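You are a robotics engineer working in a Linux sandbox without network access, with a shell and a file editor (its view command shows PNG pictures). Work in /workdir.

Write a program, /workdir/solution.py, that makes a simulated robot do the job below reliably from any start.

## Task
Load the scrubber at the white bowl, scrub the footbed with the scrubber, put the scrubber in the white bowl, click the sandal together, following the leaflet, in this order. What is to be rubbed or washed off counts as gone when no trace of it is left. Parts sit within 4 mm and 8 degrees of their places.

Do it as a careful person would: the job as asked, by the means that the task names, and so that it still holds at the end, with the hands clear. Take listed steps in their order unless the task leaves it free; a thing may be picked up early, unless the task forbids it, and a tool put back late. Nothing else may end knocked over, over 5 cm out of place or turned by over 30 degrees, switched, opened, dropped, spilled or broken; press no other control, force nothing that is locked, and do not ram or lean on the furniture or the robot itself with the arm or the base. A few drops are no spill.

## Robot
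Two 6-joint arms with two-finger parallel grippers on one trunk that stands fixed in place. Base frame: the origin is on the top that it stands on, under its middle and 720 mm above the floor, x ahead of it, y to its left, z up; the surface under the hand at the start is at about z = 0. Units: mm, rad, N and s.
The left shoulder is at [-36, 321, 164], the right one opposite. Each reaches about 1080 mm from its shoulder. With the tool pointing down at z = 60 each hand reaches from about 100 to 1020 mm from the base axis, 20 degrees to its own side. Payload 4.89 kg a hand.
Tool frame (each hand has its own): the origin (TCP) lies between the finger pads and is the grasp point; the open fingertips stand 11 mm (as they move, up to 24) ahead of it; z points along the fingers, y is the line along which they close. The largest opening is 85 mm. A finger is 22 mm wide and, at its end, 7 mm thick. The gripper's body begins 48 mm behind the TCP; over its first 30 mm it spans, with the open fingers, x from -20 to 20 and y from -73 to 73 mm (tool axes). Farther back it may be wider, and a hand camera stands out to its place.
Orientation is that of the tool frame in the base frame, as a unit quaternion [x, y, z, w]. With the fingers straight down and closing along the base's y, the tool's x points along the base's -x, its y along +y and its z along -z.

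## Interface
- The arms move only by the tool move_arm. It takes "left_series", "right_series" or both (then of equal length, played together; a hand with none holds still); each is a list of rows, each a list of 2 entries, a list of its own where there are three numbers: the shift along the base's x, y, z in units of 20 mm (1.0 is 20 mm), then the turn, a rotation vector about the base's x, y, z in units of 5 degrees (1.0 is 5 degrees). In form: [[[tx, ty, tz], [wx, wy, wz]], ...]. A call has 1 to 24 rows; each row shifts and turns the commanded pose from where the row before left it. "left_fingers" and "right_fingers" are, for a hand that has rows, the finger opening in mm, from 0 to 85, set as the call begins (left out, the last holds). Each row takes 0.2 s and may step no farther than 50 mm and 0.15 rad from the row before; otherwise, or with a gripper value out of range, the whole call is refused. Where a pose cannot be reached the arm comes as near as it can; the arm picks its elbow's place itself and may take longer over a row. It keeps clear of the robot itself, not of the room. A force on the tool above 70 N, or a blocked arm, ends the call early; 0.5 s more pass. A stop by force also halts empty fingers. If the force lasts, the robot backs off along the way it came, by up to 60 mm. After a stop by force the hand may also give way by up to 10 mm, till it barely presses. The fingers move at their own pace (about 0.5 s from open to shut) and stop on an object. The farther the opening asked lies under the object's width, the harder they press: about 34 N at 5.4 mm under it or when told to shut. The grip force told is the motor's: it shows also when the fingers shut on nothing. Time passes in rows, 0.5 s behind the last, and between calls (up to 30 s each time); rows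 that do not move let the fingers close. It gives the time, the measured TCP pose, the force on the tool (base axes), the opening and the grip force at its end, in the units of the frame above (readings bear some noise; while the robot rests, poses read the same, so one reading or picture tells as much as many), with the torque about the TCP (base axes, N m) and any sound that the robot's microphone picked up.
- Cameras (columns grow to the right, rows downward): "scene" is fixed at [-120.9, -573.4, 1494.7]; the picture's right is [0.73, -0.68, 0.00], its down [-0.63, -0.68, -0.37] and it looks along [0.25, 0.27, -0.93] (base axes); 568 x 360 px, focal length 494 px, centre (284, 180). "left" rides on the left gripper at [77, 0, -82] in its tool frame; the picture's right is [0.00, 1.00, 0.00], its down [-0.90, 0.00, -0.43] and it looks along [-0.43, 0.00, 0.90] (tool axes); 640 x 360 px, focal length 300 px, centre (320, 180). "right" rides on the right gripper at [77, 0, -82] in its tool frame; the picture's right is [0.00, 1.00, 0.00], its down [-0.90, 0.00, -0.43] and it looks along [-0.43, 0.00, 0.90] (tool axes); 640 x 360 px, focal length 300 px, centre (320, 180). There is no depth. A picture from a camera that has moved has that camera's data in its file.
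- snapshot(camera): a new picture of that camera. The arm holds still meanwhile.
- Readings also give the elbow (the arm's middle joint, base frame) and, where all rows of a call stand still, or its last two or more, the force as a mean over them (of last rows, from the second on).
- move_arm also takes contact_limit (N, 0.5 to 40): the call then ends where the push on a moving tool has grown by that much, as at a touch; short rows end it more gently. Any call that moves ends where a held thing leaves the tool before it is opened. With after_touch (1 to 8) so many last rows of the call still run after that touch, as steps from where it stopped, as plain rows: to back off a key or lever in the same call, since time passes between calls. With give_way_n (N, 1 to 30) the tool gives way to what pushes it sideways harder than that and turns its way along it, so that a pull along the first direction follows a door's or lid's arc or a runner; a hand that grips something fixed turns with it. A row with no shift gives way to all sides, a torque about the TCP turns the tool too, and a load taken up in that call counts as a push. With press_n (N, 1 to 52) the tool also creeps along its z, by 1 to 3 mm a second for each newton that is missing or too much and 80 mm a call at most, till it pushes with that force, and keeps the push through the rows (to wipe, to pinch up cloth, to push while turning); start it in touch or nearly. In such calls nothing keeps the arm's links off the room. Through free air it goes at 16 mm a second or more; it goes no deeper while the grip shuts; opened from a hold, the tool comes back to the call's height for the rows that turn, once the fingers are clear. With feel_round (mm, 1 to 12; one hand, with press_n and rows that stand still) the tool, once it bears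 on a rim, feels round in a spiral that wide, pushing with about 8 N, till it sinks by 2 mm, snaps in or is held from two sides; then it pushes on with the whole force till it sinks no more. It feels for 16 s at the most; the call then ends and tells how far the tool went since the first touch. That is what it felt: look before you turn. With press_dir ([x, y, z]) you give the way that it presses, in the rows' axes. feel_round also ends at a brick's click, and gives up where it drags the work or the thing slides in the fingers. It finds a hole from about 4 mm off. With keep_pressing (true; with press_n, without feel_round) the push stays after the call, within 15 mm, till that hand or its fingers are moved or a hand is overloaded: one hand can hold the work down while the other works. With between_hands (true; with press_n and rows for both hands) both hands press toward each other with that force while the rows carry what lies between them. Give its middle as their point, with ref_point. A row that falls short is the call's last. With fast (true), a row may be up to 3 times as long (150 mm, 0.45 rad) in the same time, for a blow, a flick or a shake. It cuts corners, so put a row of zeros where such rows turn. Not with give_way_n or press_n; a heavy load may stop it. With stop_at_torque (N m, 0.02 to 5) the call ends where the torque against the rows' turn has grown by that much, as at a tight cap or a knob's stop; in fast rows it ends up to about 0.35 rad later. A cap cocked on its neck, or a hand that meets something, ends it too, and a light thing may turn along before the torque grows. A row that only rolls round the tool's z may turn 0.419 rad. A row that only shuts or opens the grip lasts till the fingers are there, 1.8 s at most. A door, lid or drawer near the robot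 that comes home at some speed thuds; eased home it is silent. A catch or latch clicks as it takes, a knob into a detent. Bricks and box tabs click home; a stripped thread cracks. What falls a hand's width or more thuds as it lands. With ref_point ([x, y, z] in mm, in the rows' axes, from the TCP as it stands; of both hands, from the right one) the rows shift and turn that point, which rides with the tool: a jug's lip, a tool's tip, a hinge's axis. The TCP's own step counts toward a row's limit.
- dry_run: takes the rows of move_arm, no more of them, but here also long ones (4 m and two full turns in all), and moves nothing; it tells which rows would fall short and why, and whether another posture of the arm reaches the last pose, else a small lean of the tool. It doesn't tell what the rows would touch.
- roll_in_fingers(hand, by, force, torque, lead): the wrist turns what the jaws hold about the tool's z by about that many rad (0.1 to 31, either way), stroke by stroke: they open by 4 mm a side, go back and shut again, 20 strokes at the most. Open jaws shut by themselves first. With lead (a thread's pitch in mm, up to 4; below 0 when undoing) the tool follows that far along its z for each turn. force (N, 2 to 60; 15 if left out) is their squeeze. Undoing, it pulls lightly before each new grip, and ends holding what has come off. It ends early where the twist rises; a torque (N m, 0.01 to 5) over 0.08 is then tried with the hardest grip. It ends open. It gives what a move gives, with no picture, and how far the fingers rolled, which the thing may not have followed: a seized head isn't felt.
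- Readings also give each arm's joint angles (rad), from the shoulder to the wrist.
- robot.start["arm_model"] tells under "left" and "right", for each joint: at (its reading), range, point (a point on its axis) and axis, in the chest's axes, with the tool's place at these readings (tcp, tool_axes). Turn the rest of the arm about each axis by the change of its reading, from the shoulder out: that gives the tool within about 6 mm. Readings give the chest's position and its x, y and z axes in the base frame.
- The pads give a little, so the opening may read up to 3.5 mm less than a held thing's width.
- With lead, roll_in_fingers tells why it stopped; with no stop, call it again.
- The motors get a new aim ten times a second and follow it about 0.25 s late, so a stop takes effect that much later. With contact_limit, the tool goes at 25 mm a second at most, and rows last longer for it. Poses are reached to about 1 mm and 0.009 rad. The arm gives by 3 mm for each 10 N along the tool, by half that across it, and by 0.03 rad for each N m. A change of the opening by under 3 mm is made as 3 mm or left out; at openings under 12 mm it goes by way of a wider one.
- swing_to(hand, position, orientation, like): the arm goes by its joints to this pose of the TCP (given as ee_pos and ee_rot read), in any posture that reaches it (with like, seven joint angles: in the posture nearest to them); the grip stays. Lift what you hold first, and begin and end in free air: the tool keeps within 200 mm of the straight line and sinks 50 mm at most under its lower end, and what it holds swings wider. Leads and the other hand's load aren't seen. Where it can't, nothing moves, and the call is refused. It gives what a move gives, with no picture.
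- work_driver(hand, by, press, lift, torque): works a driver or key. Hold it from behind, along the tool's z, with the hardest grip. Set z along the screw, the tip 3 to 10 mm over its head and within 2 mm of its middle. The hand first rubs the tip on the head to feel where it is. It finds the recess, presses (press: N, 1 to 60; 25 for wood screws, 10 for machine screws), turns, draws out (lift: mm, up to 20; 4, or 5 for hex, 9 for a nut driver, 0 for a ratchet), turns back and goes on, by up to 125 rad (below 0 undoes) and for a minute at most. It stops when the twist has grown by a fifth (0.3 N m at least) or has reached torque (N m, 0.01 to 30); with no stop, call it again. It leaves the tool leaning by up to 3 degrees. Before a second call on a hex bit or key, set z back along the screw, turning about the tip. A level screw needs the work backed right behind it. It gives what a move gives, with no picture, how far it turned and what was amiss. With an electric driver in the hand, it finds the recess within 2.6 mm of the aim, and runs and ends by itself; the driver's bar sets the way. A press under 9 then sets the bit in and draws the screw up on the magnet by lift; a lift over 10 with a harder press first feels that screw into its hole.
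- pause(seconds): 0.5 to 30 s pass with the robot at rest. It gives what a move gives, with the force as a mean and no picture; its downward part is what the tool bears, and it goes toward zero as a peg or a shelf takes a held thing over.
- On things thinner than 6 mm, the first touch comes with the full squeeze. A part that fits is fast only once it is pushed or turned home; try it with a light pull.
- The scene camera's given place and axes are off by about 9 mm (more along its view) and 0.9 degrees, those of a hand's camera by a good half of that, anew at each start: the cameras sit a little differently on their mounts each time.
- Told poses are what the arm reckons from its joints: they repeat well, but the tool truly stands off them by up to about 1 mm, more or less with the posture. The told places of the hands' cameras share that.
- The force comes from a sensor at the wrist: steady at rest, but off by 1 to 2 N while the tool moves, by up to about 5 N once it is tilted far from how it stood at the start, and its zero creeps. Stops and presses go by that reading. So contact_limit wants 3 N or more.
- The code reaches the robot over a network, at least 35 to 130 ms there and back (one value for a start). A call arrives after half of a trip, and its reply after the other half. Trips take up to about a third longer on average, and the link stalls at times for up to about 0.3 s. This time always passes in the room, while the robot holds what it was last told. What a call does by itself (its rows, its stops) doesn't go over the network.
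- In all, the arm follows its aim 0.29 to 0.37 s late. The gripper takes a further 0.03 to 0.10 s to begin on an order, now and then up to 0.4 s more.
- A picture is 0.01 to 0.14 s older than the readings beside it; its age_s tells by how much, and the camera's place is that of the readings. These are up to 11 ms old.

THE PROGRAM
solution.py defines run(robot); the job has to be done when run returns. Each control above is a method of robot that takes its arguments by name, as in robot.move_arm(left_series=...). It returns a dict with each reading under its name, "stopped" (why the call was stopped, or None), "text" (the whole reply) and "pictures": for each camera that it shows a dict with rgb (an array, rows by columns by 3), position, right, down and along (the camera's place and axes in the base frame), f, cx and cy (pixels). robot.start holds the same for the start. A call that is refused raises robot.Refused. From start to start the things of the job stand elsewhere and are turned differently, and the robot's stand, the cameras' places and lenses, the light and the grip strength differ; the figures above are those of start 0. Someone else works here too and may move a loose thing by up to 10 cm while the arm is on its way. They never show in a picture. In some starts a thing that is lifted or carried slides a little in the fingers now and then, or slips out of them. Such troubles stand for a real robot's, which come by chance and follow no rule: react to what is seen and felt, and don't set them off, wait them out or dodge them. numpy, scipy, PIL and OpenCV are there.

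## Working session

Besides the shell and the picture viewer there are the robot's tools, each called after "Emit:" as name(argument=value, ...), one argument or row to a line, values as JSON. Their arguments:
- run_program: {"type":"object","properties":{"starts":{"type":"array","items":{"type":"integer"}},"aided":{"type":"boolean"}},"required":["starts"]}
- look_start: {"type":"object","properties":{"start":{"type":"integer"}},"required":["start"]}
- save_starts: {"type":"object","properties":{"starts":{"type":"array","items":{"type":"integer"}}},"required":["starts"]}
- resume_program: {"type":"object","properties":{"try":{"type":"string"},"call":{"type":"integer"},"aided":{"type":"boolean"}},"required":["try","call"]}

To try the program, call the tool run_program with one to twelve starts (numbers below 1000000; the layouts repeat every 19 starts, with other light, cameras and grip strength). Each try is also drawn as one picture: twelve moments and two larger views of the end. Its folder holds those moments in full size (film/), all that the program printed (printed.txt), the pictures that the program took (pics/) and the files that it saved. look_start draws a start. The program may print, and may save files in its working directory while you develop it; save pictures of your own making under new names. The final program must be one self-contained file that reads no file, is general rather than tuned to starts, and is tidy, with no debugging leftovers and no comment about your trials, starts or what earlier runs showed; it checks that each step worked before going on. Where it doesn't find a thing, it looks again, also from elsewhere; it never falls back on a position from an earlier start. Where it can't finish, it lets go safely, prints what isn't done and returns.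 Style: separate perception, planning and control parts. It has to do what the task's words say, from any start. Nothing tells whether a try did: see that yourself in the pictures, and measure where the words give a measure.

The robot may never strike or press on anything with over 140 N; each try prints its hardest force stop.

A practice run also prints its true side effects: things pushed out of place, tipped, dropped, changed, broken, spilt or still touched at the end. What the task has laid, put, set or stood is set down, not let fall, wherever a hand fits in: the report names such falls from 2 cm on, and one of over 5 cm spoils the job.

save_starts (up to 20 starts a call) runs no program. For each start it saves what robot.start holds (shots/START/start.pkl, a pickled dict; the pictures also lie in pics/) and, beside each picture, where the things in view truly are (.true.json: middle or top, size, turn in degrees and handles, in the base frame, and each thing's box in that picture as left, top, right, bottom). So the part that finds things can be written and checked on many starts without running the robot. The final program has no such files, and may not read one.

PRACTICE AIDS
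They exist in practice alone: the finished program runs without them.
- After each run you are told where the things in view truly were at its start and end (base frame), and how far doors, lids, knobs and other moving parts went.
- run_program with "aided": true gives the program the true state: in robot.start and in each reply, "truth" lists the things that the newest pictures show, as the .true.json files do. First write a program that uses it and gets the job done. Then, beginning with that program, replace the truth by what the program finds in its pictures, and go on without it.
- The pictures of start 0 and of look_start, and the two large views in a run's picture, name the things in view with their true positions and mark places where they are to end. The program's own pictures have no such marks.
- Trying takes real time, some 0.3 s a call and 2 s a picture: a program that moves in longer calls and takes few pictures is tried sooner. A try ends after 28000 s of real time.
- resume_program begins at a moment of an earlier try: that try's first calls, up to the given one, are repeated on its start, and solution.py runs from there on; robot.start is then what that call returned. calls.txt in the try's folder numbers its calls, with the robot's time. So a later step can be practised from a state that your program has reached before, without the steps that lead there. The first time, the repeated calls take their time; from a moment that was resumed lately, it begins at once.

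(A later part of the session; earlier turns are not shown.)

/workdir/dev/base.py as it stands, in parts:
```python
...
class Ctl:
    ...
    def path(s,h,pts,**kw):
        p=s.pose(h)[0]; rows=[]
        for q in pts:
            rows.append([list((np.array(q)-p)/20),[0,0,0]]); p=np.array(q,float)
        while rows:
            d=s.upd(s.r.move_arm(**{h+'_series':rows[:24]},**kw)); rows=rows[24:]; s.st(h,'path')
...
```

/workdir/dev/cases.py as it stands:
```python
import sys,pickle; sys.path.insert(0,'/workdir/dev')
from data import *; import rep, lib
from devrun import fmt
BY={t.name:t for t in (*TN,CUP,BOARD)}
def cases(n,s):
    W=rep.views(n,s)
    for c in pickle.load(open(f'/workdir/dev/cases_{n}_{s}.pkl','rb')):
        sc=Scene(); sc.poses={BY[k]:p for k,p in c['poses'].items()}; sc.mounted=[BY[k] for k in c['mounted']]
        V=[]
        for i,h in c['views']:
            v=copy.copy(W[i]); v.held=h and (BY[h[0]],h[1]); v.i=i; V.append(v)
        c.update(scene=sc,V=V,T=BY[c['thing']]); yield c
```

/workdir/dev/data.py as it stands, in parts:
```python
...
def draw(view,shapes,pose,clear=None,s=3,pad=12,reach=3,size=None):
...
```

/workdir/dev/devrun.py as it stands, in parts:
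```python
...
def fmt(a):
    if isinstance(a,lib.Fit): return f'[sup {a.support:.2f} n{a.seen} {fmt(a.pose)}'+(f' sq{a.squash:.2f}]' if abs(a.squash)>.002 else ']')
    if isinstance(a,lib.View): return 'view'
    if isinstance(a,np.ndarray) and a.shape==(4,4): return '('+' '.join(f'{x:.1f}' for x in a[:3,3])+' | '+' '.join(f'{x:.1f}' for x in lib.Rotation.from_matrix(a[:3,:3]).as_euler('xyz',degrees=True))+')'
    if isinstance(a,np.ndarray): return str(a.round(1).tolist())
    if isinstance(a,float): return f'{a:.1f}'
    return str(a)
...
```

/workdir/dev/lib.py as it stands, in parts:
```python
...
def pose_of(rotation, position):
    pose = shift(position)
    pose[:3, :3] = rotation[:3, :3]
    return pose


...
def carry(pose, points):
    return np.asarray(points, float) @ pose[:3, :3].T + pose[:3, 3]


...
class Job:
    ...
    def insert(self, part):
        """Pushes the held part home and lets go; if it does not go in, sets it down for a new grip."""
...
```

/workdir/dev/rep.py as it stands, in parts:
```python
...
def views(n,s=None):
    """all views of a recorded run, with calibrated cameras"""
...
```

Emit:
run_program(
  starts=[107,108,109,110,111,112,113,114,115,116,117,118],
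  aided=true,
)

```text
start 107: the program ran to its end; ended at 536 s after 371 calls; force stops 0; side effects: none; picture: runs/021_start107/film.png
truly, at the start (base frame, mm): scrubber middle [245.0, 77.0, 43.0], turned -83.0 degrees; white bowl middle [288.0, 230.0, 30.0], turned -149.0 degrees; footbed middle [281.0, -382.0, 22.0], turned -93.0 degrees; black sandal sole middle [236.0, -85.0, 15.0], turned 157.0 degrees; blue heel pad middle [378.0, -565.0, 6.0], turned 180.0 degrees; orange arch pad middle [438.0, -395.0, 14.0], turned 146.0 degrees; green ball pad middle [436.0, -470.0, 14.0], turned 22.0 degrees; wide strap middle [409.0, -267.0, 42.0], turned -93.0 degrees; narrow strap middle [406.0, -342.0, 33.0], turned -93.0 degrees; silver buckle middle [365.0, -405.0, 13.0], turned -93.0 degrees; white wipe middle [475.0, -141.0, 30.0], its own corners [[470.0, -63.0, 26.0], [408.0, -205.0, 2.0], [522.0, -229.0, 0.0], [494.0, -69.0, 24.0]], 58% lying open; yellow tape roll middle [480.0, -98.0, 15.0], turned -50.0 degrees; yellow hand brush middle [520.0, 12.0, 12.0], turned -73.0 degrees; pale blue toothbrush middle [415.0, 41.0, 7.0], turned 95.0 degrees; black left sandal middle [642.0, -68.0, 40.0], turned 45.0 degrees; cream brush cup middle [310.0, -620.0, 48.0], turned -90.0 degrees
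truly, at the end (base frame, mm): scrubber middle [286.0, 229.0, 48.0], turned -6.0 degrees; white bowl middle [288.0, 230.0, 30.0], turned -149.0 degrees; footbed middle [236.0, -84.0, 28.0], turned 157.0 degrees; bowl top [288.0, 230.0, 5.0], turned -149.0 degrees; black sandal sole middle [236.0, -84.0, 15.0], turned 157.0 degrees; wide strap middle [240.0, -86.0, 56.0], turned -23.0 degrees; narrow strap middle [185.0, -62.0, 47.0], turned -23.0 degrees; silver buckle middle [240.0, -86.0, 90.0], turned -24.0 degrees
truly, parts that move: stain remover spray trigger turns from 0 (shut) to 20 (open) degrees: -0 at the start, -0 to -0 on the way, -0 at the end; steel pump dish slides from 0 (shut) to 6 (open) mm: -0 at the start, -0 to -0 on the way, -0 at the end
The job is done.

start 108: the program ran to its end; ended at 540 s after 376 calls; force stops 0; side effects: none; picture: runs/021_start108/film.png
truly, at the start (base frame, mm): scrubber middle [232.0, 57.0, 43.0], turned -98.0 degrees; white bowl middle [366.0, 184.0, 30.0], turned -78.0 degrees; footbed middle [291.0, -456.0, 22.0], turned -89.0 degrees; bowl top [366.0, 184.0, 5.0], turned -78.0 degrees; black sandal sole middle [218.0, -146.0, 15.0], turned -79.0 degrees; blue heel pad middle [380.0, -592.0, 14.0], turned 179.0 degrees; orange arch pad middle [385.0, -520.0, 14.0], turned -7.0 degrees; green ball pad middle [445.0, -488.0, 14.0], turned -89.0 degrees; wide strap middle [412.0, -333.0, 42.0], turned -89.0 degrees; narrow strap middle [414.0, -408.0, 33.0], turned -89.0 degrees; silver buckle middle [377.0, -474.0, 13.0], turned -89.0 degrees; horsehair polish brush middle [300.0, -980.0, 19.0], turned -78.0 degrees; white wipe middle [475.0, -191.0, 30.0], its own corners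 [[470.0, -113.0, 26.0], [408.0, -255.0, 2.0], [522.0, -279.0, 0.0], [494.0, -119.0, 24.0]], 58% lying open; pale blue toothbrush middle [415.0, -9.0, 7.0], turned 95.0 degrees; yellow tape roll middle [480.0, -148.0, 15.0], turned -50.0 degrees; yellow hand brush middle [520.0, -38.0, 12.0], turned -73.0 degrees
truly, at the end (base frame, mm): scrubber middle [366.0, 184.0, 48.0], turned -60.0 degrees; white bowl middle [366.0, 184.0, 30.0], turned -78.0 degrees; footbed middle [219.0, -145.0, 28.0], turned -78.0 degrees; bowl top [366.0, 184.0, 5.0], turned -78.0 degrees; black sandal sole middle [218.0, -145.0, 15.0], turned -79.0 degrees; wide strap middle [218.0, -141.0, 56.0], turned -79.0 degrees; narrow strap middle [230.0, -199.0, 47.0], turned -79.0 degrees; silver buckle middle [218.0, -141.0, 90.0], turned -79.0 degrees
truly, parts that move: steel pump dish slides from 0 (shut) to 6 (open) mm: -0 at the start, -0 to -0 on the way, -0 at the end
Setback: the buckle slipped out of the fingers
The job is done.

start 109: the program ran to its end; ended at 572 s after 390 calls; force stops 0; side effects: none; picture: runs/021_start109/film.png
truly, at the start (base frame, mm): scrubber middle [258.0, 137.0, 43.0], turned -74.0 degrees; white bowl middle [302.0, 305.0, 30.0], turned 47.0 degrees; footbed middle [256.0, -329.0, 22.0], turned -90.0 degrees; bowl top [302.0, 305.0, 5.0], turned 47.0 degrees; black sandal sole middle [230.0, 9.0, 15.0], turned 16.0 degrees; blue heel pad middle [432.0, -421.0, 14.0], turned -124.0 degrees; orange arch pad middle [451.0, -512.0, 6.0], turned 108.0 degrees; green ball pad middle [409.0, -364.0, 14.0], turned -90.0 degrees; wide strap middle [380.0, -209.0, 42.0], turned -90.0 degrees; narrow strap middle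 [380.0, -284.0, 33.0], turned -90.0 degrees; silver buckle middle [342.0, -349.0, 13.0], turned -90.0 degrees; white wipe middle [475.0, -91.0, 30.0], its own corners [[470.0, -13.0, 26.0], [408.0, -155.0, 1.0], [522.0, -179.0, 0.0], [494.0, -19.0, 24.0]], 58% lying open; yellow tape roll middle [480.0, -48.0, 15.0], turned -50.0 degrees; yellow hand brush middle [520.0, 62.0, 12.0], turned -73.0 degrees; sandal leaflet middle [581.0, -365.0, 120.0], turned -90.0 degrees; green screw cap middle [620.0, -610.0, 165.0], turned -90.0 degrees
truly, at the end (base frame, mm): scrubber middle [301.0, 304.0, 48.0], turned -13.0 degrees; white bowl middle [302.0, 305.0, 30.0], turned 47.0 degrees; footbed middle [229.0, 11.0, 28.0], turned 16.0 degrees; bowl top [302.0, 305.0, 5.0], turned 47.0 degrees; black sandal sole middle [229.0, 11.0, 15.0], turned 16.0 degrees; wide strap middle [225.0, 10.0, 56.0], turned 16.0 degrees; narrow strap middle [283.0, 27.0, 47.0], turned 16.0 degrees; silver buckle middle [225.0, 10.0, 90.0], turned 16.0 degrees; steel pump dish middle [630.0, 242.0, 95.0], slid to -0.0 (shut 0.0, open 6.0)
truly, parts that move: steel pump dish slides from 0 (shut) to 6 (open) mm: -0 at the start, -0 to -0 on the way, -0 at the end
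Setback: the fingers did not close on the wide strap
The job is done.

start 110: the program ran to its end; ended at 649 s after 467 calls; force stops 0; side effects: none; picture: runs/021_start110/film.png
truly, at the start (base frame, mm): scrubber middle [254.0, 110.0, 43.0], turned -78.0 degrees; white bowl middle [342.0, 269.0, 30.0], turned -129.0 degrees; footbed middle [270.0, -350.0, 22.0], turned -95.0 degrees; bowl top [342.0, 269.0, 5.0], turned -129.0 degrees; black sandal sole middle [231.0, -78.0, 15.0], turned -164.0 degrees; blue heel pad middle [423.0, -490.0, 14.0], turned -141.0 degrees; orange arch pad middle [350.0, -452.0, 14.0], turned -95.0 degrees; green ball pad middle [420.0, -397.0, 14.0], turned -95.0 degrees; wide strap middle [403.0, -240.0, 42.0], turned -95.0 degrees; narrow strap middle [392.0, -330.0, 22.0], turned 75.0 degrees; silver buckle middle [351.0, -393.0, 13.0], turned -134.0 degrees; horsehair polish brush middle [300.0, -880.0, 19.0], turned -78.0 degrees; steel dish for used swabs middle [300.0, -700.0, 9.0], turned -2.0 degrees; nail brush middle [450.0, -750.0, 17.0], turned -20.0 degrees; cream brush cup middle [310.0, -570.0, 48.0], turned -90.0 degrees; polish tin lid middle [440.0, -880.0, 18.0], turned -90.0 degrees
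truly, at the end (base frame, mm): scrubber middle [341.0, 268.0, 48.0], turned -30.0 degrees; white bowl middle [342.0, 269.0, 30.0], turned -129.0 degrees; footbed middle [233.0, -78.0, 28.0], turned -164.0 degrees; bowl top [342.0, 269.0, 5.0], turned -129.0 degrees; black sandal sole middle [232.0, -79.0, 15.0], turned -164.0 degrees; wide strap middle [236.0, -78.0, 56.0], turned -164.0 degrees; narrow strap middle [179.0, -94.0, 47.0], turned 15.0 degrees; silver buckle middle [236.0, -78.0, 90.0], turned -165.0 degrees; steel pump dish middle [630.0, 242.0, 95.0], slid to -0.0 (shut 0.0, open 6.0)
truly, parts that move: steel pump dish slides from 0 (shut) to 6 (open) mm: -0 at the start, -0 to -0 on the way, -0 at the end
The narrow strap is not where it was.
The job is done.

start 111: the program ran to its end; ended at 583 s after 423 calls; force stops 0; side effects: none; picture: runs/021_start111/film.png
truly, at the start (base frame, mm): scrubber middle [257.0, 164.0, 43.0], turned -70.0 degrees; white bowl middle [327.0, 277.0, 30.0], turned 89.0 degrees; footbed middle [265.0, -352.0, 22.0], turned -86.0 degrees; black sandal sole middle [304.0, -39.0, 15.0], turned -87.0 degrees; blue heel pad middle [427.0, -451.0, 14.0], turned -86.0 degrees; orange arch pad middle [356.0, -429.0, 14.0], turned -74.0 degrees; green ball pad middle [458.0, -371.0, 13.0], turned 52.0 degrees; wide strap middle [379.0, -223.0, 42.0], turned -86.0 degrees; narrow strap middle [384.0, -298.0, 33.0], turned -86.0 degrees; silver buckle middle [351.0, -366.0, 13.0], turned -86.0 degrees; green screw cap middle [620.0, -610.0, 165.0], turned -90.0 degrees; cream brush cup middle [310.0, -570.0, 48.0], turned -90.0 degrees; white wipe middle [475.0, -91.0, 30.0], its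 own corners [[470.0, -13.0, 26.0], [408.0, -155.0, 2.0], [522.0, -179.0, 0.0], [494.0, -19.0, 24.0]], 58% lying open; sandal leaflet middle [590.0, -390.0, 120.0], turned -90.0 degrees; yellow tape roll middle [480.0, -48.0, 15.0], turned -50.0 degrees; yellow hand brush middle [520.0, 62.0, 12.0], turned -73.0 degrees
truly, at the end (base frame, mm): scrubber middle [326.0, 276.0, 48.0], turned -37.0 degrees; white bowl middle [327.0, 277.0, 30.0], turned 89.0 degrees; footbed middle [305.0, -36.0, 28.0], turned -87.0 degrees; bowl top [327.0, 277.0, 5.0], turned 89.0 degrees; black sandal sole middle [305.0, -37.0, 15.0], turned -87.0 degrees; wide strap middle [305.0, -32.0, 56.0], turned -87.0 degrees; narrow strap middle [308.0, -92.0, 47.0], turned -87.0 degrees; silver buckle middle [305.0, -32.0, 90.0], turned -87.0 degrees; steel pump dish middle [630.0, 242.0, 95.0], slid to -0.0 (shut 0.0, open 6.0)
truly, parts that move: steel pump dish slides from 0 (shut) to 6 (open) mm: -0 at the start, -0 to -0 on the way, -0 at the end
Setback: the footbed slipped out of the fingers
Setback: the fingers did not close on the buckle
The job is done.

start 112: the program ran to its end; ended at 492 s after 368 calls; force stops 0; side effects: none; picture: runs/021_start112/film.png
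truly, at the start (base frame, mm): scrubber middle [252.0, 142.0, 43.0], turned -90.0 degrees; white bowl middle [305.0, 304.0, 30.0], turned -68.0 degrees; footbed middle [276.0, -346.0, 22.0], turned -89.0 degrees; black sandal sole middle [230.0, -41.0, 15.0], turned -83.0 degrees; blue heel pad middle [454.0, -484.0, 14.0], turned -34.0 degrees; orange arch pad middle [366.0, -439.0, 14.0], turned -89.0 degrees; green ball pad middle [444.0, -408.0, 14.0], turned -155.0 degrees; wide strap middle [398.0, -223.0, 42.0], turned -89.0 degrees; narrow strap middle [399.0, -298.0, 33.0], turned -89.0 degrees; silver buckle middle [362.0, -364.0, 13.0], turned -89.0 degrees; yellow hand brush middle [520.0, 62.0, 12.0], turned -73.0 degrees; black left sandal middle [642.0, -18.0, 40.0], turned 45.0 degrees; white wipe middle [475.0, -91.0, 30.0], its own corners [[470.0, -13.0, 26.0], [408.0, -155.0, 2.0], [522.0, -179.0, 0.0], [494.0, -19.0, 24.0]], 58% lying open; yellow tape roll middle [480.0, -48.0, 15.0], turned -50.0 degrees; steel pump dish middle [630.0, 242.0, 95.0], slid to -0.0 (shut 0.0, open 6.0); steel pump collar middle [630.0, 242.0, 48.0], turned -81.0 degrees
truly, at the end (base frame, mm): scrubber middle [305.0, 303.0, 48.0], turned -30.0 degrees; white bowl middle [305.0, 304.0, 30.0], turned -68.0 degrees; footbed middle [230.0, -39.0, 28.0], turned -83.0 degrees; bowl top [305.0, 304.0, 5.0], turned -68.0 degrees; black sandal sole middle [230.0, -39.0, 15.0], turned -83.0 degrees; wide strap middle [230.0, -35.0, 56.0], turned -83.0 degrees; narrow strap middle [238.0, -94.0, 47.0], turned -83.0 degrees; silver buckle middle [230.0, -35.0, 90.0], turned -82.0 degrees; steel pump dish middle [630.0, 242.0, 95.0], slid to -0.0 (shut 0.0, open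 6.0)
truly, parts that move: steel pump dish slides from 0 (shut) to 6 (open) mm: -0 at the start, -0 to -0 on the way, -0 at the end
The job is done.

start 113: the program ran to its end; ended at 719 s after 497 calls; force stops 0; side effects: none; picture: runs/021_start113/film.png
truly, at the start (base frame, mm): scrubber middle [246.0, 116.0, 43.0], turned -75.0 degrees; white bowl middle [361.0, 282.0, 30.0], turned 40.0 degrees; footbed middle [240.0, -341.0, 22.0], turned -93.0 degrees; bowl top [361.0, 282.0, 5.0], turned 40.0 degrees; black sandal sole middle [235.0, -84.0, 15.0], turned 164.0 degrees; blue heel pad middle [389.0, -458.0, 14.0], turned -93.0 degrees; orange arch pad middle [323.0, -440.0, 14.0], turned -93.0 degrees; green ball pad middle [393.0, -367.0, 14.0], turned -55.0 degrees; wide strap middle [369.0, -227.0, 42.0], turned -93.0 degrees; narrow strap middle [365.0, -302.0, 33.0], turned -93.0 degrees; silver buckle middle [324.0, -364.0, 13.0], turned -93.0 degrees; green screw cap middle [620.0, -610.0, 165.0], turned -90.0 degrees; blue screw cap middle [630.0, -720.0, 145.0], turned -90.0 degrees; shoe soap bottle middle [620.0, -610.0, 85.0], turned -90.0 degrees; stain remover spray trigger middle [620.0, -841.0, 180.0], turned to -0.0 degrees (shut 0.0, open 20.0); sandal leaflet middle [590.0, -390.0, 120.0], turned -90.0 degrees
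truly, at the end (base frame, mm): scrubber middle [360.0, 281.0, 48.0], turned -44.0 degrees; white bowl middle [361.0, 282.0, 30.0], turned 40.0 degrees; footbed middle [236.0, -85.0, 28.0], turned 164.0 degrees; bowl top [361.0, 282.0, 5.0], turned 40.0 degrees; black sandal sole middle [236.0, -84.0, 15.0], turned 164.0 degrees; wide strap middle [240.0, -85.0, 56.0], turned -16.0 degrees; narrow strap middle [182.0, -68.0, 47.0], turned -17.0 degrees; silver buckle middle [240.0, -85.0, 90.0], turned -16.0 degrees; steel pump dish middle [630.0, 242.0, 95.0], slid to -0.0 (shut 0.0, open 6.0)
truly, parts that move: stain remover spray trigger turns from 0 (shut) to 20 (open) degrees: -0 at the start, -0 to -0 on the way, -0 at the end; steel pump dish slides from 0 (shut) to 6 (open) mm: -0 at the start, -0 to -0 on the way, -0 at the end
Setback: the left arm fell short
Not done: get the last marks off the footbed

start 114: the program ran to its end; ended at 650 s after 451 calls; force stops 0; side effects: none; picture: runs/021_start114/film.png
truly, at the start (base frame, mm): scrubber middle [237.0, 155.0, 43.0], turned -73.0 degrees; white bowl middle [253.0, 276.0, 30.0], turned -10.0 degrees; footbed middle [267.0, -356.0, 22.0], turned -90.0 degrees; black sandal sole middle [230.0, -41.0, 15.0], turned 118.0 degrees; blue heel pad middle [442.0, -468.0, 14.0], turned -172.0 degrees; orange arch pad middle [329.0, -505.0, 12.0], turned -178.0 degrees; green ball pad middle [420.0, -390.0, 14.0], turned -90.0 degrees; wide strap middle [447.0, -221.0, 25.0], turned 37.0 degrees; narrow strap middle [390.0, -310.0, 33.0], turned -90.0 degrees; silver buckle middle [343.0, -421.0, 13.0], turned 58.0 degrees; cream brush cup middle [310.0, -570.0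, 48.0], turned -90.0 degrees; white wipe middle [475.0, -91.0, 30.0], its own corners [[470.0, -13.0, 26.0], [408.0, -155.0, 2.0], [522.0, -179.0, 0.0], [494.0, -19.0, 24.0]], 58% lying open; yellow tape roll middle [480.0, -48.0, 15.0], turned -50.0 degrees; green screw cap middle [620.0, -610.0, 165.0], turned -90.0 degrees; yellow hand brush middle [520.0, 62.0, 12.0], turned -73.0 degrees; sponge middle [450.0, -610.0, 16.0]
truly, at the end (base frame, mm): scrubber middle [252.0, 275.0, 48.0], turned -21.0 degrees; white bowl middle [253.0, 276.0, 30.0], turned -10.0 degrees; footbed middle [230.0, -42.0, 28.0], turned 118.0 degrees; bowl top [253.0, 276.0, 5.0], turned -10.0 degrees; black sandal sole middle [230.0, -41.0, 15.0], turned 118.0 degrees; wide strap middle [231.0, -45.0, 56.0], turned -62.0 degrees; narrow strap middle [203.0, 8.0, 47.0], turned -62.0 degrees; silver buckle middle [231.0, -45.0, 90.0], turned 118.0 degrees; steel pump dish middle [630.0, 242.0, 95.0], slid to -0.0 (shut 0.0, open 6.0)
truly, parts that move: steel pump dish slides from 0 (shut) to 6 (open) mm: -0 at the start, -0 to -0 on the way, -0 at the end
Setback: the wide strap slipped out of the fingers
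Not done: seat the wide strap

start 115: the program ran to its end; ended at 1013 s after 564 calls; force stops 0; side effects: slide strap wide is still touched; picture: runs/021_start115/film.png
truly, at the start (base frame, mm): white bowl middle [325.0, 222.0, 30.0], turned -36.0 degrees; footbed middle [255.0, -406.0, 22.0], turned -86.0 degrees; bowl top [325.0, 222.0, 5.0], turned -36.0 degrees; black sandal sole middle [239.0, -96.0, 15.0], turned 89.0 degrees; blue heel pad middle [434.0, -541.0, 13.0], turned 108.0 degrees; orange arch pad middle [344.0, -513.0, 14.0], turned -19.0 degrees; green ball pad middle [433.0, -423.0, 14.0], turned -36.0 degrees; wide strap middle [415.0, -290.0, 29.0], turned -49.0 degrees; narrow strap middle [375.0, -352.0, 33.0], turned -86.0 degrees; silver buckle middle [342.0, -419.0, 13.0], turned -86.0 degrees; steel dish for used swabs middle [300.0, -750.0, 9.0], turned -2.0 degrees; horsehair polish brush middle [300.0, -930.0, 19.0], turned -78.0 degrees; cream brush cup middle [310.0, -620.0, 48.0], turned -90.0 degrees; white wipe middle [475.0, -141.0, 30.0], its own corners [[470.0, -63.0, 26.0], [408.0, -205.0, 2.0], [522.0, -229.0, 0.0], [494.0, -69.0, 24.0]], 58% lying open; yellow hand brush middle [520.0, 12.0, 12.0], turned -73.0 degrees; yellow tape roll middle [480.0, -98.0, 15.0], turned -50.0 degrees
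truly, at the end (base frame, mm): white bowl middle [325.0, 222.0, 30.0], turned -36.0 degrees; footbed middle [239.0, -98.0, 28.0], turned 89.0 degrees; black sandal sole middle [239.0, -98.0, 15.0], turned 89.0 degrees; wide strap middle [389.0, -492.0, 52.0], turned -89.0 degrees; narrow strap middle [239.0, -42.0, 47.0], turned 90.0 degrees; silver buckle middle [342.0, -419.0, 13.0], turned -86.0 degrees; sandal board middle [323.0, -400.0, 11.0], turned -86.0 degrees; cream brush cup middle [310.0, -620.0, 48.0], turned -90.0 degrees; sponge middle [450.0, -660.0, 16.0]; sandal leaflet middle [590.0, -440.0, 120.0], turned -90.0 degrees; steel dish for used swabs middle [300.0, -750.0, 9.0], turned -2.0 degrees; shoe soap bottle middle [620.0, -660.0, 85.0], turned -90.0 degrees; green screw cap middle [620.0, -660.0, 165.0], turned -90.0 degrees; white wipe middle [475.0, -141.0, 30.0], its own corners [[470.0, -63.0, 26.0], [408.0, -205.0, 2.0], [522.0, -229.0, 0.0], [494.0, -69.0, 24.0]], 58% lying open; yellow tape roll middle [480.0, -98.0, 15.0], turned -50.0 degrees
truly, parts that move: steel pump dish slides from 0 (shut) to 6 (open) mm: -0 at the start, -0 to -0 on the way, -0 at the end
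Setback: the green pad slipped out of the fingers
Setback: the narrow strap slipped out of the fingers
The narrow strap is not where it was.
The narrow strap is not where it was.
Setback: the narrow strap slipped out of the fingers
The narrow strap is not where it was.
Setback: the right arm fell short
Setback: the wide strap slipped out of the fingers
in run
    try: (main or lib.run)(rec)
         ~~~~~~~~~~~~~~~~~^^^^^
  File "/workdir/dev/lib.py", line 1831, in run
    job.attempt(steps[0][1])
    ~~~~~~~~~~~^^^^^^^^^^^^^
  File "/workdir/dev/lib.py", line 1378, in attempt
    print("Setback:", setback)
    ~~~~~^^^^^^^^^^^^^^^^^^^^^
  File "/workdir/dev/devrun.py", line 36, in pr
    if rec.sb>cfg.MAXSB: builtins.print(*w); raise DevCap('dev cap')
                                             ^^^^^^^^^^^^^^^^^^^^^^^
devrun.DevCap: dev cap

start 116: the program ran to its end; ended at 569 s after 407 calls; force stops 0; side effects: none; picture: runs/021_start116/film.png
truly, at the start (base frame, mm): white bowl middle [351.0, 258.0, 30.0], turned -89.0 degrees; footbed middle [249.0, -358.0, 22.0], turned -91.0 degrees; bowl top [351.0, 258.0, 5.0], turned -89.0 degrees; black sandal sole middle [269.0, -110.0, 15.0], turned -4.0 degrees; blue heel pad middle [419.0, -454.0, 14.0], turned -162.0 degrees; orange arch pad middle [417.0, -509.0, 12.0], turned -3.0 degrees; green ball pad middle [401.0, -394.0, 14.0], turned -91.0 degrees; wide strap middle [399.0, -256.0, 29.0], turned -62.0 degrees; narrow strap middle [372.0, -314.0, 33.0], turned -91.0 degrees; silver buckle middle [334.0, -378.0, 13.0], turned -91.0 degrees; white wipe middle [475.0, -91.0, 30.0], its own corners [[470.0, -13.0, 26.0], [408.0, -155.0, 2.0], [522.0, -179.0, 0.0], [494.0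, -19.0, 24.0]], 58% lying open; horsehair polish brush middle [300.0, -880.0, 19.0], turned -78.0 degrees; yellow tape roll middle [480.0, -48.0, 15.0], turned -50.0 degrees; black left sandal middle [642.0, -18.0, 40.0], turned 45.0 degrees; yellow hand brush middle [520.0, 62.0, 12.0], turned -73.0 degrees; stain remover spray trigger middle [620.0, -841.0, 180.0], turned to -0.0 degrees (shut 0.0, open 20.0)
truly, at the end (base frame, mm): scrubber middle [350.0, 258.0, 48.0], turned -67.0 degrees; white bowl middle [351.0, 258.0, 30.0], turned -89.0 degrees; footbed middle [269.0, -108.0, 28.0], turned -4.0 degrees; bowl top [351.0, 258.0, 5.0], turned -89.0 degrees; black sandal sole middle [269.0, -109.0, 15.0], turned -4.0 degrees; wide strap middle [265.0, -108.0, 56.0], turned -4.0 degrees; narrow strap middle [324.0, -112.0, 47.0], turned -4.0 degrees; silver buckle middle [265.0, -108.0, 90.0], turned -4.0 degrees; steel pump dish middle [630.0, 242.0, 95.0], slid to -0.0 (shut 0.0, open 6.0)
truly, parts that move: stain remover spray trigger turns from 0 (shut) to 20 (open) degrees: -0 at the start, -0 to -0 on the way, -0 at the end; steel pump dish slides from 0 (shut) to 6 (open) mm: -0 at the start, -0 to -0 on the way, -0 at the end
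The job is done.

start 117: the program ran to its end; ended at 543 s after 390 calls; force stops 0; side effects: none; picture: runs/021_start117/film.png
truly, at the start (base frame, mm): scrubber middle [237.0, 171.0, 43.0], turned -71.0 degrees; white bowl middle [309.0, 303.0, 30.0], turned -98.0 degrees; footbed middle [267.0, -356.0, 22.0], turned -90.0 degrees; bowl top [309.0, 303.0, 5.0], turned -98.0 degrees; black sandal sole middle [221.0, -54.0, 15.0], turned -41.0 degrees; blue heel pad middle [422.0, -465.0, 14.0], turned -90.0 degrees; orange arch pad middle [359.0, -503.0, 13.0], turned -6.0 degrees; green ball pad middle [420.0, -390.0, 14.0], turned -90.0 degrees; wide strap middle [390.0, -235.0, 42.0], turned -90.0 degrees; narrow strap middle [390.0, -310.0, 33.0], turned -90.0 degrees; silver buckle middle [355.0, -422.0, 13.0], turned -49.0 degrees; white wipe middle [475.0, -91.0, 30.0], its own corners [[470.0, -13.0, 26.0], [408.0, -155.0, 2.0], [522.0, -179.0, 0.0], [494.0, -19.0, 24.0]], 58% lying open; yellow tape roll middle [480.0, -48.0, 15.0], turned -50.0 degrees; yellow hand brush middle [520.0, 62.0, 12.0], turned -73.0 degrees; pale blue toothbrush middle [415.0, 91.0, 7.0], turned 95.0 degrees; horsehair polish brush middle [300.0, -880.0, 19.0], turned -78.0 degrees
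truly, at the end (base frame, mm): scrubber middle [309.0, 301.0, 48.0], turned -31.0 degrees; white bowl middle [309.0, 303.0, 30.0], turned -98.0 degrees; footbed middle [222.0, -52.0, 28.0], turned -41.0 degrees; bowl top [309.0, 303.0, 5.0], turned -98.0 degrees; black sandal sole middle [222.0, -53.0, 15.0], turned -41.0 degrees; wide strap middle [218.0, -50.0, 56.0], turned -41.0 degrees; narrow strap middle [264.0, -89.0, 47.0], turned -41.0 degrees; silver buckle middle [218.0, -50.0, 90.0], turned -41.0 degrees; steel pump dish middle [630.0, 242.0, 95.0], slid to -0.0 (shut 0.0, open 6.0)
truly, parts that move: steel pump dish slides from 0 (shut) to 6 (open) mm: -0 at the start, -0 to -0 on the way, -0 at the end
The job is done.

start 118: the program ran to its end; ended at 712 s after 480 calls; force stops 0; side effects: none; picture: runs/021_start118/film.png
truly, at the start (base frame, mm): scrubber middle [239.0, 168.0, 43.0], turned -79.0 degrees; white bowl middle [357.0, 308.0, 30.0], turned 16.0 degrees; footbed middle [231.0, -344.0, 22.0], turned -98.0 degrees; bowl top [357.0, 308.0, 5.0], turned 16.0 degrees; blue heel pad middle [369.0, -475.0, 14.0], turned -98.0 degrees; orange arch pad middle [300.0, -480.0, 14.0], turned 32.0 degrees; green ball pad middle [378.0, -400.0, 14.0], turned -98.0 degrees; wide strap middle [370.0, -243.0, 42.0], turned -98.0 degrees; narrow strap middle [360.0, -317.0, 33.0], turned -98.0 degrees; silver buckle middle [319.0, -403.0, 13.0], turned 74.0 degrees; white wipe middle [475.0, -91.0, 30.0], its own corners [[470.0, -13.0, 26.0], [408.0, -155.0, 2.0], [522.0, -179.0, 0.0], [494.0, -19.0, 24.0]], 58% lying open; yellow tape roll middle [480.0, -48.0, 15.0], turned -50.0 degrees; yellow hand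 brush middle [520.0, 62.0, 12.0], turned -73.0 degrees; black left sandal middle [642.0, -18.0, 40.0], turned 45.0 degrees; pale blue toothbrush middle [415.0, 91.0, 7.0], turned 95.0 degrees; horsehair polish brush middle [300.0, -880.0, 19.0], turned -78.0 degrees
truly, at the end (base frame, mm): scrubber middle [356.0, 306.0, 48.0], turned -54.0 degrees; white bowl middle [357.0, 307.0, 30.0], turned 16.0 degrees; footbed middle [221.0, -38.0, 28.0], turned 79.0 degrees; bowl top [357.0, 308.0, 5.0], turned 16.0 degrees; black sandal sole middle [222.0, -37.0, 15.0], turned 79.0 degrees; wide strap middle [221.0, -41.0, 56.0], turned -101.0 degrees; narrow strap middle [232.0, 17.0, 47.0], turned -101.0 degrees; silver buckle middle [221.0, -41.0, 90.0], turned 79.0 degrees
truly, parts that move: steel pump dish slides from 0 (shut) to 6 (open) mm: -0 at the start, -0 to -0 on the way, -0 at the end
Setback: the left arm fell short
The job is done.
```

```bash
cd /workdir; cp dev/lib.py dev/lib021.py; sed -n '/Done: put the scrubber/,/Done: put the green/p;/Done: put the footbed/,$p' runs/021_start115/log.txt | grep -v "force on the tool changed" | cut -c1-165 | head -90
```

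```text
140/26  PRINT Done: put the scrubber in the white bowl
147/27  follow green pad True [sup 0.90 n113 (433.0 -423.0 9.1 | 0.0 -0.0 144.0)] moved 0.5 0.6
151/27  grip green pad (433.0 -423.0 34.5 | 180.0 -0.0 -126.0) 0.2 32.4 39.2 [-0.3, 0.0, 0.1]
152/27     ~ ['stopped in row 5 (right hand): the held thing left the tool; the commanded pose is now the measured one']
152/27  PRINT Setback: the green pad slipped out of the fingers
169/31  find green pad True [sup 0.96 n269 (433.8 -423.1 9.3 | 0.7 0.3 -36.0)] 
174/32  follow green pad True [sup 0.91 n112 (433.5 -423.1 9.1 | -0.0 -0.0 -36.0)] moved 0.3 0.8
177/32  grip green pad (433.5 -423.1 34.6 | -180.0 -0.0 -126.0) 0.1 32.4 39.1 [-0.5, -0.1, 0.6]
180/33  in hand green pad [sup 0.94 n98 (-0.2 -0.0 26.3 | 179.9 -0.0 89.8) sq0.04]
184/34  in hand green pad [sup 1.00 n99 (0.1 -0.1 26.0 | 180.0 -0.1 89.7) sq0.04]
187/35  in hand green pad [sup 0.98 n99 (-0.0 0.0 26.2 | 180.0 0.2 89.8) sq0.03]
187/35  follow sole True [sup 0.67 n873 (238.8 -97.4 -0.9 | 0.0 -0.0 89.5)] moved 0.8 0.0
190/36  follow sole True [sup 0.61 n443 (238.8 -97.4 -0.9 | -0.0 -0.0 89.5)] moved 0.0 0.0
192/36  felt [-0.1, 0.1, 1.1] [0.2, 0.7, 1.7] False
195/36  pressed [-0.0, -0.0, 1.1] [0.5, 0.8, 0.8] False
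199/37  follow sole True [sup 0.61 n503 (238.9 -97.4 -0.8 | -0.0 -0.0 89.5)] moved 0.1 0.1
199/37  follow green pad True [sup 0.77 n110 (239.3 -43.2 10.6 | -0.0 0.0 89.3)] moved 1.5 0.2
199/37  seated green pad True 1.4 0.2
199/37  PRINT Done: put the green pad in
287/55  PRINT Done: put the footbed in
294/56  follow wide strap True [sup 0.74 n251 (418.4 -325.2 29.5 | -174.8 89.7 -79.4)] moved 0.9 0.9
297/56  grip wide strap (457.2 -292.6 56.5 | 180.0 32.3 97.4) 0.4 8.5 18.9 [0.5, 1.1, 0.0]
300/57  in hand wide strap [sup 0.06 n263 (-7.9 -42.7 37.2 | -177.9 -58.0 -0.2) sq0.01]
303/58  in hand wide strap [sup 0.11 n266 (-7.9 -42.7 37.2 | -177.9 -58.0 -0.2) sq-0.01]
305/58  set down wide strap 0.5 [-1.6, -0.2, 0.7]
312/59  follow narrow strap True [sup 0.94 n151 (374.7 -351.8 7.0 | 0.0 0.0 94.0)] moved 0.7 0.8
315/59     ~ ['stopped in row 3 (right hand): the held thing left the tool; the commanded pose is now the measured one']
315/59  grip narrow strap (374.7 -351.8 58.6 | -180.0 -0.0 -176.0) 0.8 21.6 10.5 [0.2, 0.6, 0.2]
316/59     ~ ['stopped in row 5 (right hand): the held thing left the tool; the commanded pose is now the measured one']
316/59  PRINT Setback: the narrow strap slipped out of the fingers
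333/63  find narrow strap True [sup 0.82 n486 (371.1 -340.0 23.1 | -115.2 89.6 -20.7)] 
338/64  follow narrow strap True [sup 0.85 n229 (371.1 -340.0 23.3 | 171.4 89.5 -94.4)] moved 0.2 0.7
341/64  grip narrow strap (416.8 -309.9 43.2 | -179.9 32.5 100.2) 0.7 9.2 21.1 [0.4, 0.9, 0.9]
344/65  in hand narrow strap [sup 0.15 n245 (-5.7 -50.2 27.5 | 173.9 58.2 179.9) sq0.04]
348/66  in hand narrow strap [sup 0.13 n237 (-5.8 -50.2 27.5 | 173.9 58.2 179.9) sq0.06]
350/66  set down narrow strap -1.4 [-0.5, 1.0, -0.2]
357/67  follow narrow strap False [sup 0.11 n153 (347.0 -300.3 8.1 | 0.0 -0.0 60.4)] moved 6.4 0.3
373/71  find narrow strap True [sup 0.79 n493 (352.6 -288.0 22.7 | -8.5 89.7 -142.5)] moved 20.6 169.9
373/71  PRINT The narrow strap is not where it was.
387/72  follow narrow strap True [sup 0.79 n236 (352.9 -287.7 23.3 | -148.6 89.6 78.3)] moved 0.8 1.1
390/72  grip narrow strap (369.5 -339.9 43.2 | 179.7 32.3 -139.3) 0.3 8.8 25.1 [0.4, 1.3, 1.6]
393/73  in hand narrow strap [sup 0.33 n232 (-7.5 50.2 28.7 | 174.0 -57.9 0.1) sq0.29]
396/74  in hand narrow strap [sup 0.16 n278 (-5.2 50.2 27.3 | 174.0 -57.9 0.1) sq0.02]
398/74  set down narrow strap -1.1 [1.2, -4.4, 4.7]
407/75  follow narrow strap False [sup 0.06 n154 (351.8 -307.2 8.0 | -0.0 0.0 -122.5)] moved 4.4 2.2
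423/79  find narrow strap True [sup 0.84 n489 (364.6 -294.3 22.7 | 21.0 89.4 -85.1)] moved 20.9 90.9
423/79  PRINT The narrow strap is not where it was.
430/80  follow narrow strap True [sup 0.83 n228 (364.7 -293.9 23.3 | -158.5 89.6 94.9)] moved 0.8 1.1
434/80  grip narrow strap (402.7 -333.2 47.2 | 179.8 32.4 -112.7) 0.3 8.5 24.0 [-0.4, -0.6, -0.1]
437/81  in hand narrow strap [sup 0.21 n245 (-4.4 50.2 31.4 | -173.8 57.9 -179.8) sq0.03]
438/81     ~ ['stopped in row 4 (right hand): the held thing left the tool; the commanded pose is now the measured one']
438/81  PRINT Setback: the narrow strap slipped out of the fingers
455/85  find narrow strap True [sup 0.83 n488 (362.3 -295.7 22.6 | 0.6 -89.3 70.4)] 
461/86  follow narrow strap True [sup 0.84 n227 (362.1 -295.1 23.0 | 143.7 -89.7 -73.3)] moved 0.8 1.1
464/86  grip narrow strap (398.2 -336.3 42.9 | 179.7 32.3 -115.7) 0.4 8.8 21.6 [0.4, -1.0, 0.5]
467/87  in hand narrow strap [sup 0.20 n254 (-4.7 50.2 26.8 | -174.1 57.9 179.9) sq-0.00]
470/88  in hand narrow strap [sup 0.19 n243 (-5.0 50.2 27.0 | -174.1 57.9 179.9) sq0.03]
472/88  set down narrow strap -1.6 [-2.1, 0.7, 0.0]
479/89  follow narrow strap False [sup 0.04 n149 (358.3 -308.4 8.2 | -0.0 -0.0 61.1)] moved 7.6 1.1
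495/93  find narrow strap True [sup 0.81 n482 (364.8 -295.7 22.5 | 12.1 89.5 -92.6)] moved 19.8 169.2
495/93  PRINT The narrow strap is not where it was.
499/93     ~ ["right hand out of reach, approached as far as the arm can: row 13 (row 13: the arm would meet the robot's body"]
501/94  follow narrow strap True [sup 0.66 n228 (364.6 -295.3 22.5 | 4.4 89.5 -101.4)] moved 0.4 1.1
504/94     ~ ["right hand out of reach, approached as far as the arm can: row 9 (row 9: the arm would meet the robot's body; "]
504/94  PRINT Setback: the right arm fell short
512/95  follow narrow strap True [sup 0.83 n227 (364.5 -295.3 23.1 | -166.4 89.7 88.3)] moved 0.6 0.9
515/95  grip narrow strap (403.5 -333.7 47.2 | 179.9 32.2 -111.3) 0.5 8.5 25.8 [0.3, 0.0, -0.1]
518/96  in hand narrow strap [sup 0.19 n237 (-4.3 50.2 31.8 | 173.9 -57.8 0.0) sq0.07]
521/97  in hand narrow strap [sup 0.44 n190 (-6.5 50.2 33.2 | 173.9 -57.8 0.0) sq0.30]
523/97  set down narrow strap -1.5 [-1.2, 0.6, -1.3]
530/98  follow narrow strap True [sup 0.96 n157 (355.1 -299.1 7.1 | -0.0 0.0 -125.0)] moved 4.6 5.1
533/98  grip narrow strap (355.1 -299.1 58.6 | 180.0 -0.0 145.0) 0.4 22.3 8.0 [-1.0, -0.1, 2.3]
536/99  in hand narrow strap [sup 0.81 n107 (-0.1 -0.0 53.1 | 179.9 -0.0 -90.1) sq0.18]
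540/100 in hand narrow strap [sup 0.82 n105 (-0.1 -0.0 53.0 | 179.9 -0.0 -90.1) sq0.18]
543/101 in hand narrow strap [sup 0.68 n110 (-0.1 -0.0 52.9 | 179.9 -0.0 -90.1) sq0.18]
543/101 follow sole True [sup 0.77 n1030 (238.8 -98.7 -0.1 | -0.0 -0.0 89.5)] moved 0.6 0.0
546/102 follow sole True [sup 0.57 n629 (238.8 -98.7 -0.1 | -0.0 -0.0 89.5)] moved 0.0 0.0
548/102 felt [0.5, 0.2, -0.5] [-0.1, 0.4, 0.9] False
549/102    ~ ['heard: snap']
551/102 pressed [0.3, 0.5, -2.0] [0.2, 0.1, 0.1] True
555/103 follow sole True [sup 0.59 n671 (239.1 -98.4 0.2 | -0.0 -0.0 89.7)] moved 0.5 0.1
555/103 follow narrow strap True [sup 0.62 n154 (235.5 -42.6 21.8 | 0.0 0.0 -90.3)] moved 3.7 0.1
555/103 seated narrow strap True 3.9 0.0
555/103 PRINT Done: put the narrow strap in
560/104 follow wide strap True [sup 0.88 n178 (390.4 -492.4 8.2 | 0.0 0.0 91.0)] moved 0.7 0.9
563/104    ~ ['stopped in row 3 (right hand): the held thing left the tool; the commanded pose is now the measured one']
563/104 grip wide strap (390.4 -492.4 71.3 | -180.0 -0.0 -179.0) 0.7 35.3 8.6 [0.5, -0.1, -0.1]
564/104    ~ ['stopped in row 3 (right hand): the held thing left the tool; the commanded pose is now the measured one']
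564/104 PRINT Setback: the wide strap slipped out of the fingers
564/104 Traceback (most recent call last):
```

```bash
cd /workdir && grep -E "slipped|did not close|fell short|Not done" -B3 runs/021_start{108,109,111,113,114,118}/log.txt | grep -v "force on the tool changed" | sed 's/runs.021_start//; s/.log.txt//' | cut -c1-175; grep -h " dirt " runs/021_start*/log.txt | tr '\n' ';'
```

```text
108-307/62  PRINT Done: put the wide strap in
108-312/63  follow buckle True [sup 0.92 n128 (377.2 -474.0 7.1 | 0.0 -0.0 91.3)] moved 1.4 1.1
108-315/63  grip buckle (377.2 -474.0 32.4 | 180.0 -0.0 -178.7) 0.4 32.0 27.6 [-0.2, -0.1, -0.4]
108:316/63  PRINT Setback: the buckle slipped out of the fingers
--
109-295/57  follow wide strap True [sup 0.92 n178 (379.2 -208.1 8.7 | 0.0 0.0 89.7)] moved 0.3 0.3
109-298/57  grip wide strap (379.2 -208.1 71.8 | -180.0 -0.0 179.7) 0.5 42.8 0.1 [0.5, -0.1, 0.2]
109-316/61  find wide strap True [sup 0.94 n515 (379.2 -207.5 8.5 | 0.1 -0.2 89.8)] moved 0.6 0.2
109:316/61  PRINT Setback: the fingers did not close on the wide strap
--
111-240/45  follow footbed True [sup 0.97 n262 (265.0 -352.2 14.5 | 0.0 -0.0 -86.6)] moved 2.6 0.1
111-243/45  grip footbed (263.0 -318.3 37.6 | 180.0 0.0 93.4) 0.4 48.5 14.8 [-0.5, 0.8, 4.2]
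111-244/45     ~ ['stopped in row 5 (left hand): the held thing left the tool; the commanded pose is now the measured one']
111:244/45  PRINT Setback: the footbed slipped out of the fingers
--
111-358/68  follow buckle True [sup 0.95 n126 (352.3 -365.8 7.9 | -0.0 -0.0 94.3)] moved 0.6 0.6
111-361/68  grip buckle (352.3 -365.8 33.2 | 180.0 0.0 -175.7) 0.2 25.2 0.1 [0.4, -0.8, 1.0]
111-379/72  find buckle True [sup 0.92 n293 (398.2 -395.7 7.0 | -0.1 3.3 81.5)] moved 54.8 13.2
111:379/72  PRINT Setback: the fingers did not close on the buckle
--
113-129/24  in hand scrubber [sup 0.58 n124 (31.8 -0.2 63.4 | 179.4 -28.3 -179.4) sq-0.01]
113-129/24  follow white bowl True [sup 0.85 n144 (360.9 281.1 -0.3 | 0.0 0.0 -2.3)] moved 1.2 0.0
113-131/24     ~ ["left hand out of reach, approached as far as the arm can: row 16 (row 16: the arm would meet the robot's body;"]
113:131/24  PRINT Setback: the left arm fell short
--
113-495/89  follow buckle True [sup 0.80 n355 (239.0 -86.1 85.7 | -0.0 -0.0 -15.9)] moved 1.5 0.2
113-495/89  seated buckle True 1.4 0.4
113-495/89  PRINT Done: look the sandal over
113:497/89  PRINT Not done: get the last marks off the footbed
--
114-354/66  follow wide strap True [sup 0.85 n179 (300.6 70.5 0.9 | 0.0 -0.0 -151.7)] moved 1.0 1.7
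114-357/66  grip wide strap (300.6 70.5 64.0 | 180.0 -0.0 -61.7) 0.4 36.8 3.5 [1.0, 0.6, 2.4]
114-358/66     ~ ['stopped in row 5 (right hand): the held thing left the tool; the commanded pose is now the measured one']
114:358/66  PRINT Setback: the wide strap slipped out of the fingers
--
114-449/85  follow buckle True [sup 0.92 n351 (231.5 -44.5 85.4 | -0.0 0.0 117.8)] moved 2.0 0.1
114-449/85  seated buckle True 1.0 0.1
114-449/85  PRINT Done: look the sandal over
114:451/85  PRINT Not done: seat the wide strap
--
118-169/29  in hand scrubber [sup 0.49 n136 (34.7 -0.1 61.7 | -180.0 -31.4 179.4) sq-0.01]
118-169/29  follow white bowl True [sup 0.84 n160 (356.7 307.1 -0.3 | -0.0 -0.0 -0.3)] moved 0.2 0.0
118-171/29     ~ ["left hand out of reach, approached as far as the arm can: row 16 (row 16: the arm would meet the robot's body;"]
118:171/29  PRINT Setback: the left arm fell short
120/23  dirt 0 100.0;108/23  dirt 0 100.0;117/23  dirt 0 100.0;121/23  dirt 0 100.0;122/23  dirt 0 100.0;119/23  dirt 0 100.0;121/23  dirt 36 100.0 [-75.2, -26.9, 11.0];143/26  dirt 35 100.0 [-80.2, -26.5, 11.0];179/31  dirt 21 100.0 [-77.4, -26.1, 11.0];215/36  dirt 29 100.0 [-60.6, -26.1, 11.0];251/41  dirt 31 100.0 [-78.7, -26.4, 11.0];120/23  dirt 0 100.0;120/23  dirt 0 100.0;121/23  dirt 0 100.0;121/23  dirt 0 100.0;123/23  dirt 23 98.3 [41.3, -2.7, 11.0];160/28  dirt 44 100.0 [31.7, -28.6, 11.0];183/31  dirt 24 100.0 [55.2, -26.6, 11.0];221/36  dirt 0 100.0;
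```

```bash
cd /workdir && python3 dev/rep.py 21:115 312 317 | cut -c1-150; python3 dev/rep.py 21:115 561 564| cut -c1-150; python3 dev/rep.py 21:115 345 353| cut -c1-150;  python3 dev/rep.py 21:109 295 300| cut -c1-150; cat > /tmp/t3.py <<'EOF'
import sys,re; sys.path.insert(0,'/workdir/dev')
from cases import *
W=rep.views(21,115); ims=[]
for l in open('runs/021_start115/log.txt'):
    m=re.match(r'\s*(\d+)/(\d+)\s+in hand (\w+ strap) \[sup \S+ n\d+ \((\S+) (\S+) (\S+) \| (\S+) (\S+) (\S+)\)',l)
    if m and int(m[2]) in (58,65,66,74,88,97):
        f=[float(x) for x in m.groups()[3:]]; p=pose_of(Rotation.from_euler('xyz',f[3:],degrees=True).as_matrix(),f[:3]); v=W[int(m[2])]
        T=BY[m[3]]; ims.append(cv2.resize(draw(v,[T.body],v.tool@p,pad=40,size=(420,300)),(420,300))); t=v.truth.get(m[3]); print(m[2],fmt(v.tool@p),carry(v.tool@p,T.middle).round(1),t)
cv2.imwrite('v/a.png',np.vstack([np.hstack(ims[:3]),np.hstack(ims[3:])]))
EOF
python3 /tmp/t3.py
```

```text
312 snapshot
313 move_arm 1 {} [375.5, -352.2, 103.7] F [0.0, -0.3, 0.5] w 44.5 0.1 None
314 move_arm 10 {'contact_limit': 4.0} [374.4, -350.3, 58.0] F [-0.1, 0.3, 0.3] w 44.5 0.1 None
315 move_arm 3 {'right_fingers': 20.5} [374.6, -350.7, 58.1] F [0.2, 0.6, 0.2] w 21.6 10.5 stopped in row 3 (right hand): the held thing left the tool
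316 move_arm 5 {} [374.0, -350.6, 90.8] F [0.2, 0.2, -1.1] w 22.3 7.9 stopped in row 5 (right hand): the held thing left the tool; the commanded pose 
317 move_arm 4 {} [374.0, -350.7, 140.8] F [0.0, 0.4, -1.5] w 22.3 7.8 None
561 move_arm 1 {} [390.2, -491.7, 115.7] F [0.2, 0.0, 0.1] w 57.6 0.1 None
562 move_arm 9 {'contact_limit': 4.0} [390.0, -492.2, 70.9] F [0.9, 0.3, 0.3] w 57.6 0.0 None
563 move_arm 3 {'right_fingers': 34.5} [389.7, -492.0, 70.5] F [0.5, -0.1, -0.1] w 35.3 8.6 stopped in row 3 (right hand): the held thing left the too
564 move_arm 5 {} [389.7, -491.7, 82.6] F [0.1, 0.0, -1.1] w 34.7 6.5 stopped in row 3 (right hand): the held thing left the tool; the commanded pose 
345 move_arm 24 {} [321.9, -260.2, 87.7] F [-0.9, 0.7, -0.5] w 8.8 20.3 None
346 move_arm 1 {} [322.0, -260.1, 64.9] F [-1.6, 1.0, -1.1] w 8.8 20.2 None
347 move_arm 1 {} [322.0, -260.1, 64.9] F [-2.1, 1.1, -0.9] w 8.8 20.3 None
348 snapshot
349 move_arm 1 {} [321.8, -260.1, 48.9] F [-1.4, 0.8, -1.3] w 8.8 20.4 None
350 move_arm 5 {'contact_limit': 3.0} [322.0, -260.0, 33.4] F [-0.5, 1.0, -0.2] w 8.8 20.5 stopped in row 5 (right hand): the force on the tool change
351 move_arm 3 {'right_fingers': 18.5} [322.0, -260.0, 33.4] F [-1.3, 1.2, -0.8] w 18.7 0.0 None
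352 move_arm 6 {} [351.9, -214.0, 67.4] F [-1.7, 0.5, -1.5] w 18.7 0.0 None
353 dry_run every row is in reach
295 snapshot
296 move_arm 1 {} [380.4, -208.5, 116.7] F [0.4, 0.0, 0.8] w 58.0 0.1 None
297 move_arm 10 {'contact_limit': 4.0} [380.0, -208.5, 72.0] F [0.5, -0.3, 0.6] w 58.0 0.0 None
298 move_arm 3 {'right_fingers': 34.5} [379.6, -208.6, 72.4] F [0.5, -0.1, 0.2] w 42.8 0.1 None
299 move_arm 3 {'right_fingers': 58.0} [379.5, -208.6, 72.0] F [0.3, -0.1, 0.2] w 58.3 0.1 None
300 move_arm 4 {} [380.5, -208.4, 140.7] F [0.2, -0.1, -0.5] w 58.3 0.1 None
58 (389.8 -491.4 39.1 | -0.1 0.1 90.2) [ 389.8 -491.3   73.1] {'name': 'wide strap', 'centre': [390.0, -491.0, 73.0], 'size': [42.0, 96.0, 68.0], 'yaw': -89.0, 'tilt': 1, 'foot_top_z': [38.0, 108.0]}
65 (371.2 -337.0 67.6 | 176.2 -89.6 97.7) [ 369.5 -312.7   67.4] {'name': 'narrow strap', 'centre': [370.0, -311.0, 70.0], 'size': [28.0, 109.0, 49.0], 'yaw': 72.0, 'tilt': 97, 'foot_top_z': [51.0, 89.0]}
66 (353.3 -302.6 40.6 | -0.2 -0.2 60.1) [ 353.2 -302.7   64.9] {'name': 'narrow strap', 'centre': [354.0, -300.0, 65.0], 'size': [28.0, 109.0, 49.0], 'yaw': 62.0, 'tilt': 6, 'foot_top_z': [39.0, 91.0]}
74 (352.6 -302.7 40.7 | 0.2 0.1 -120.1) [ 352.5 -302.7   65.1] {'name': 'narrow strap', 'centre': [354.0, -300.0, 64.0], 'size': [28.0, 109.0, 49.0], 'yaw': 59.0, 'tilt': 6, 'foot_top_z': [38.0, 91.0]}
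88 (353.0 -303.4 41.0 | -0.1 0.2 60.1) [ 353.  -303.3   65.3] {'name': 'narrow strap', 'centre': [354.0, -302.0, 64.0], 'size': [28.0, 109.0, 49.0], 'yaw': 59.0, 'tilt': 4, 'foot_top_z': [38.0, 90.0]}
97 (353.4 -303.8 36.1 | 0.2 -0.1 -120.0) [ 353.4 -303.7   60.4] {'name': 'narrow strap', 'centre': [355.0, -300.0, 63.0], 'size': [28.0, 109.0, 49.0], 'yaw': 56.0, 'tilt': 2, 'foot_top_z': [38.0, 89.0]}
```

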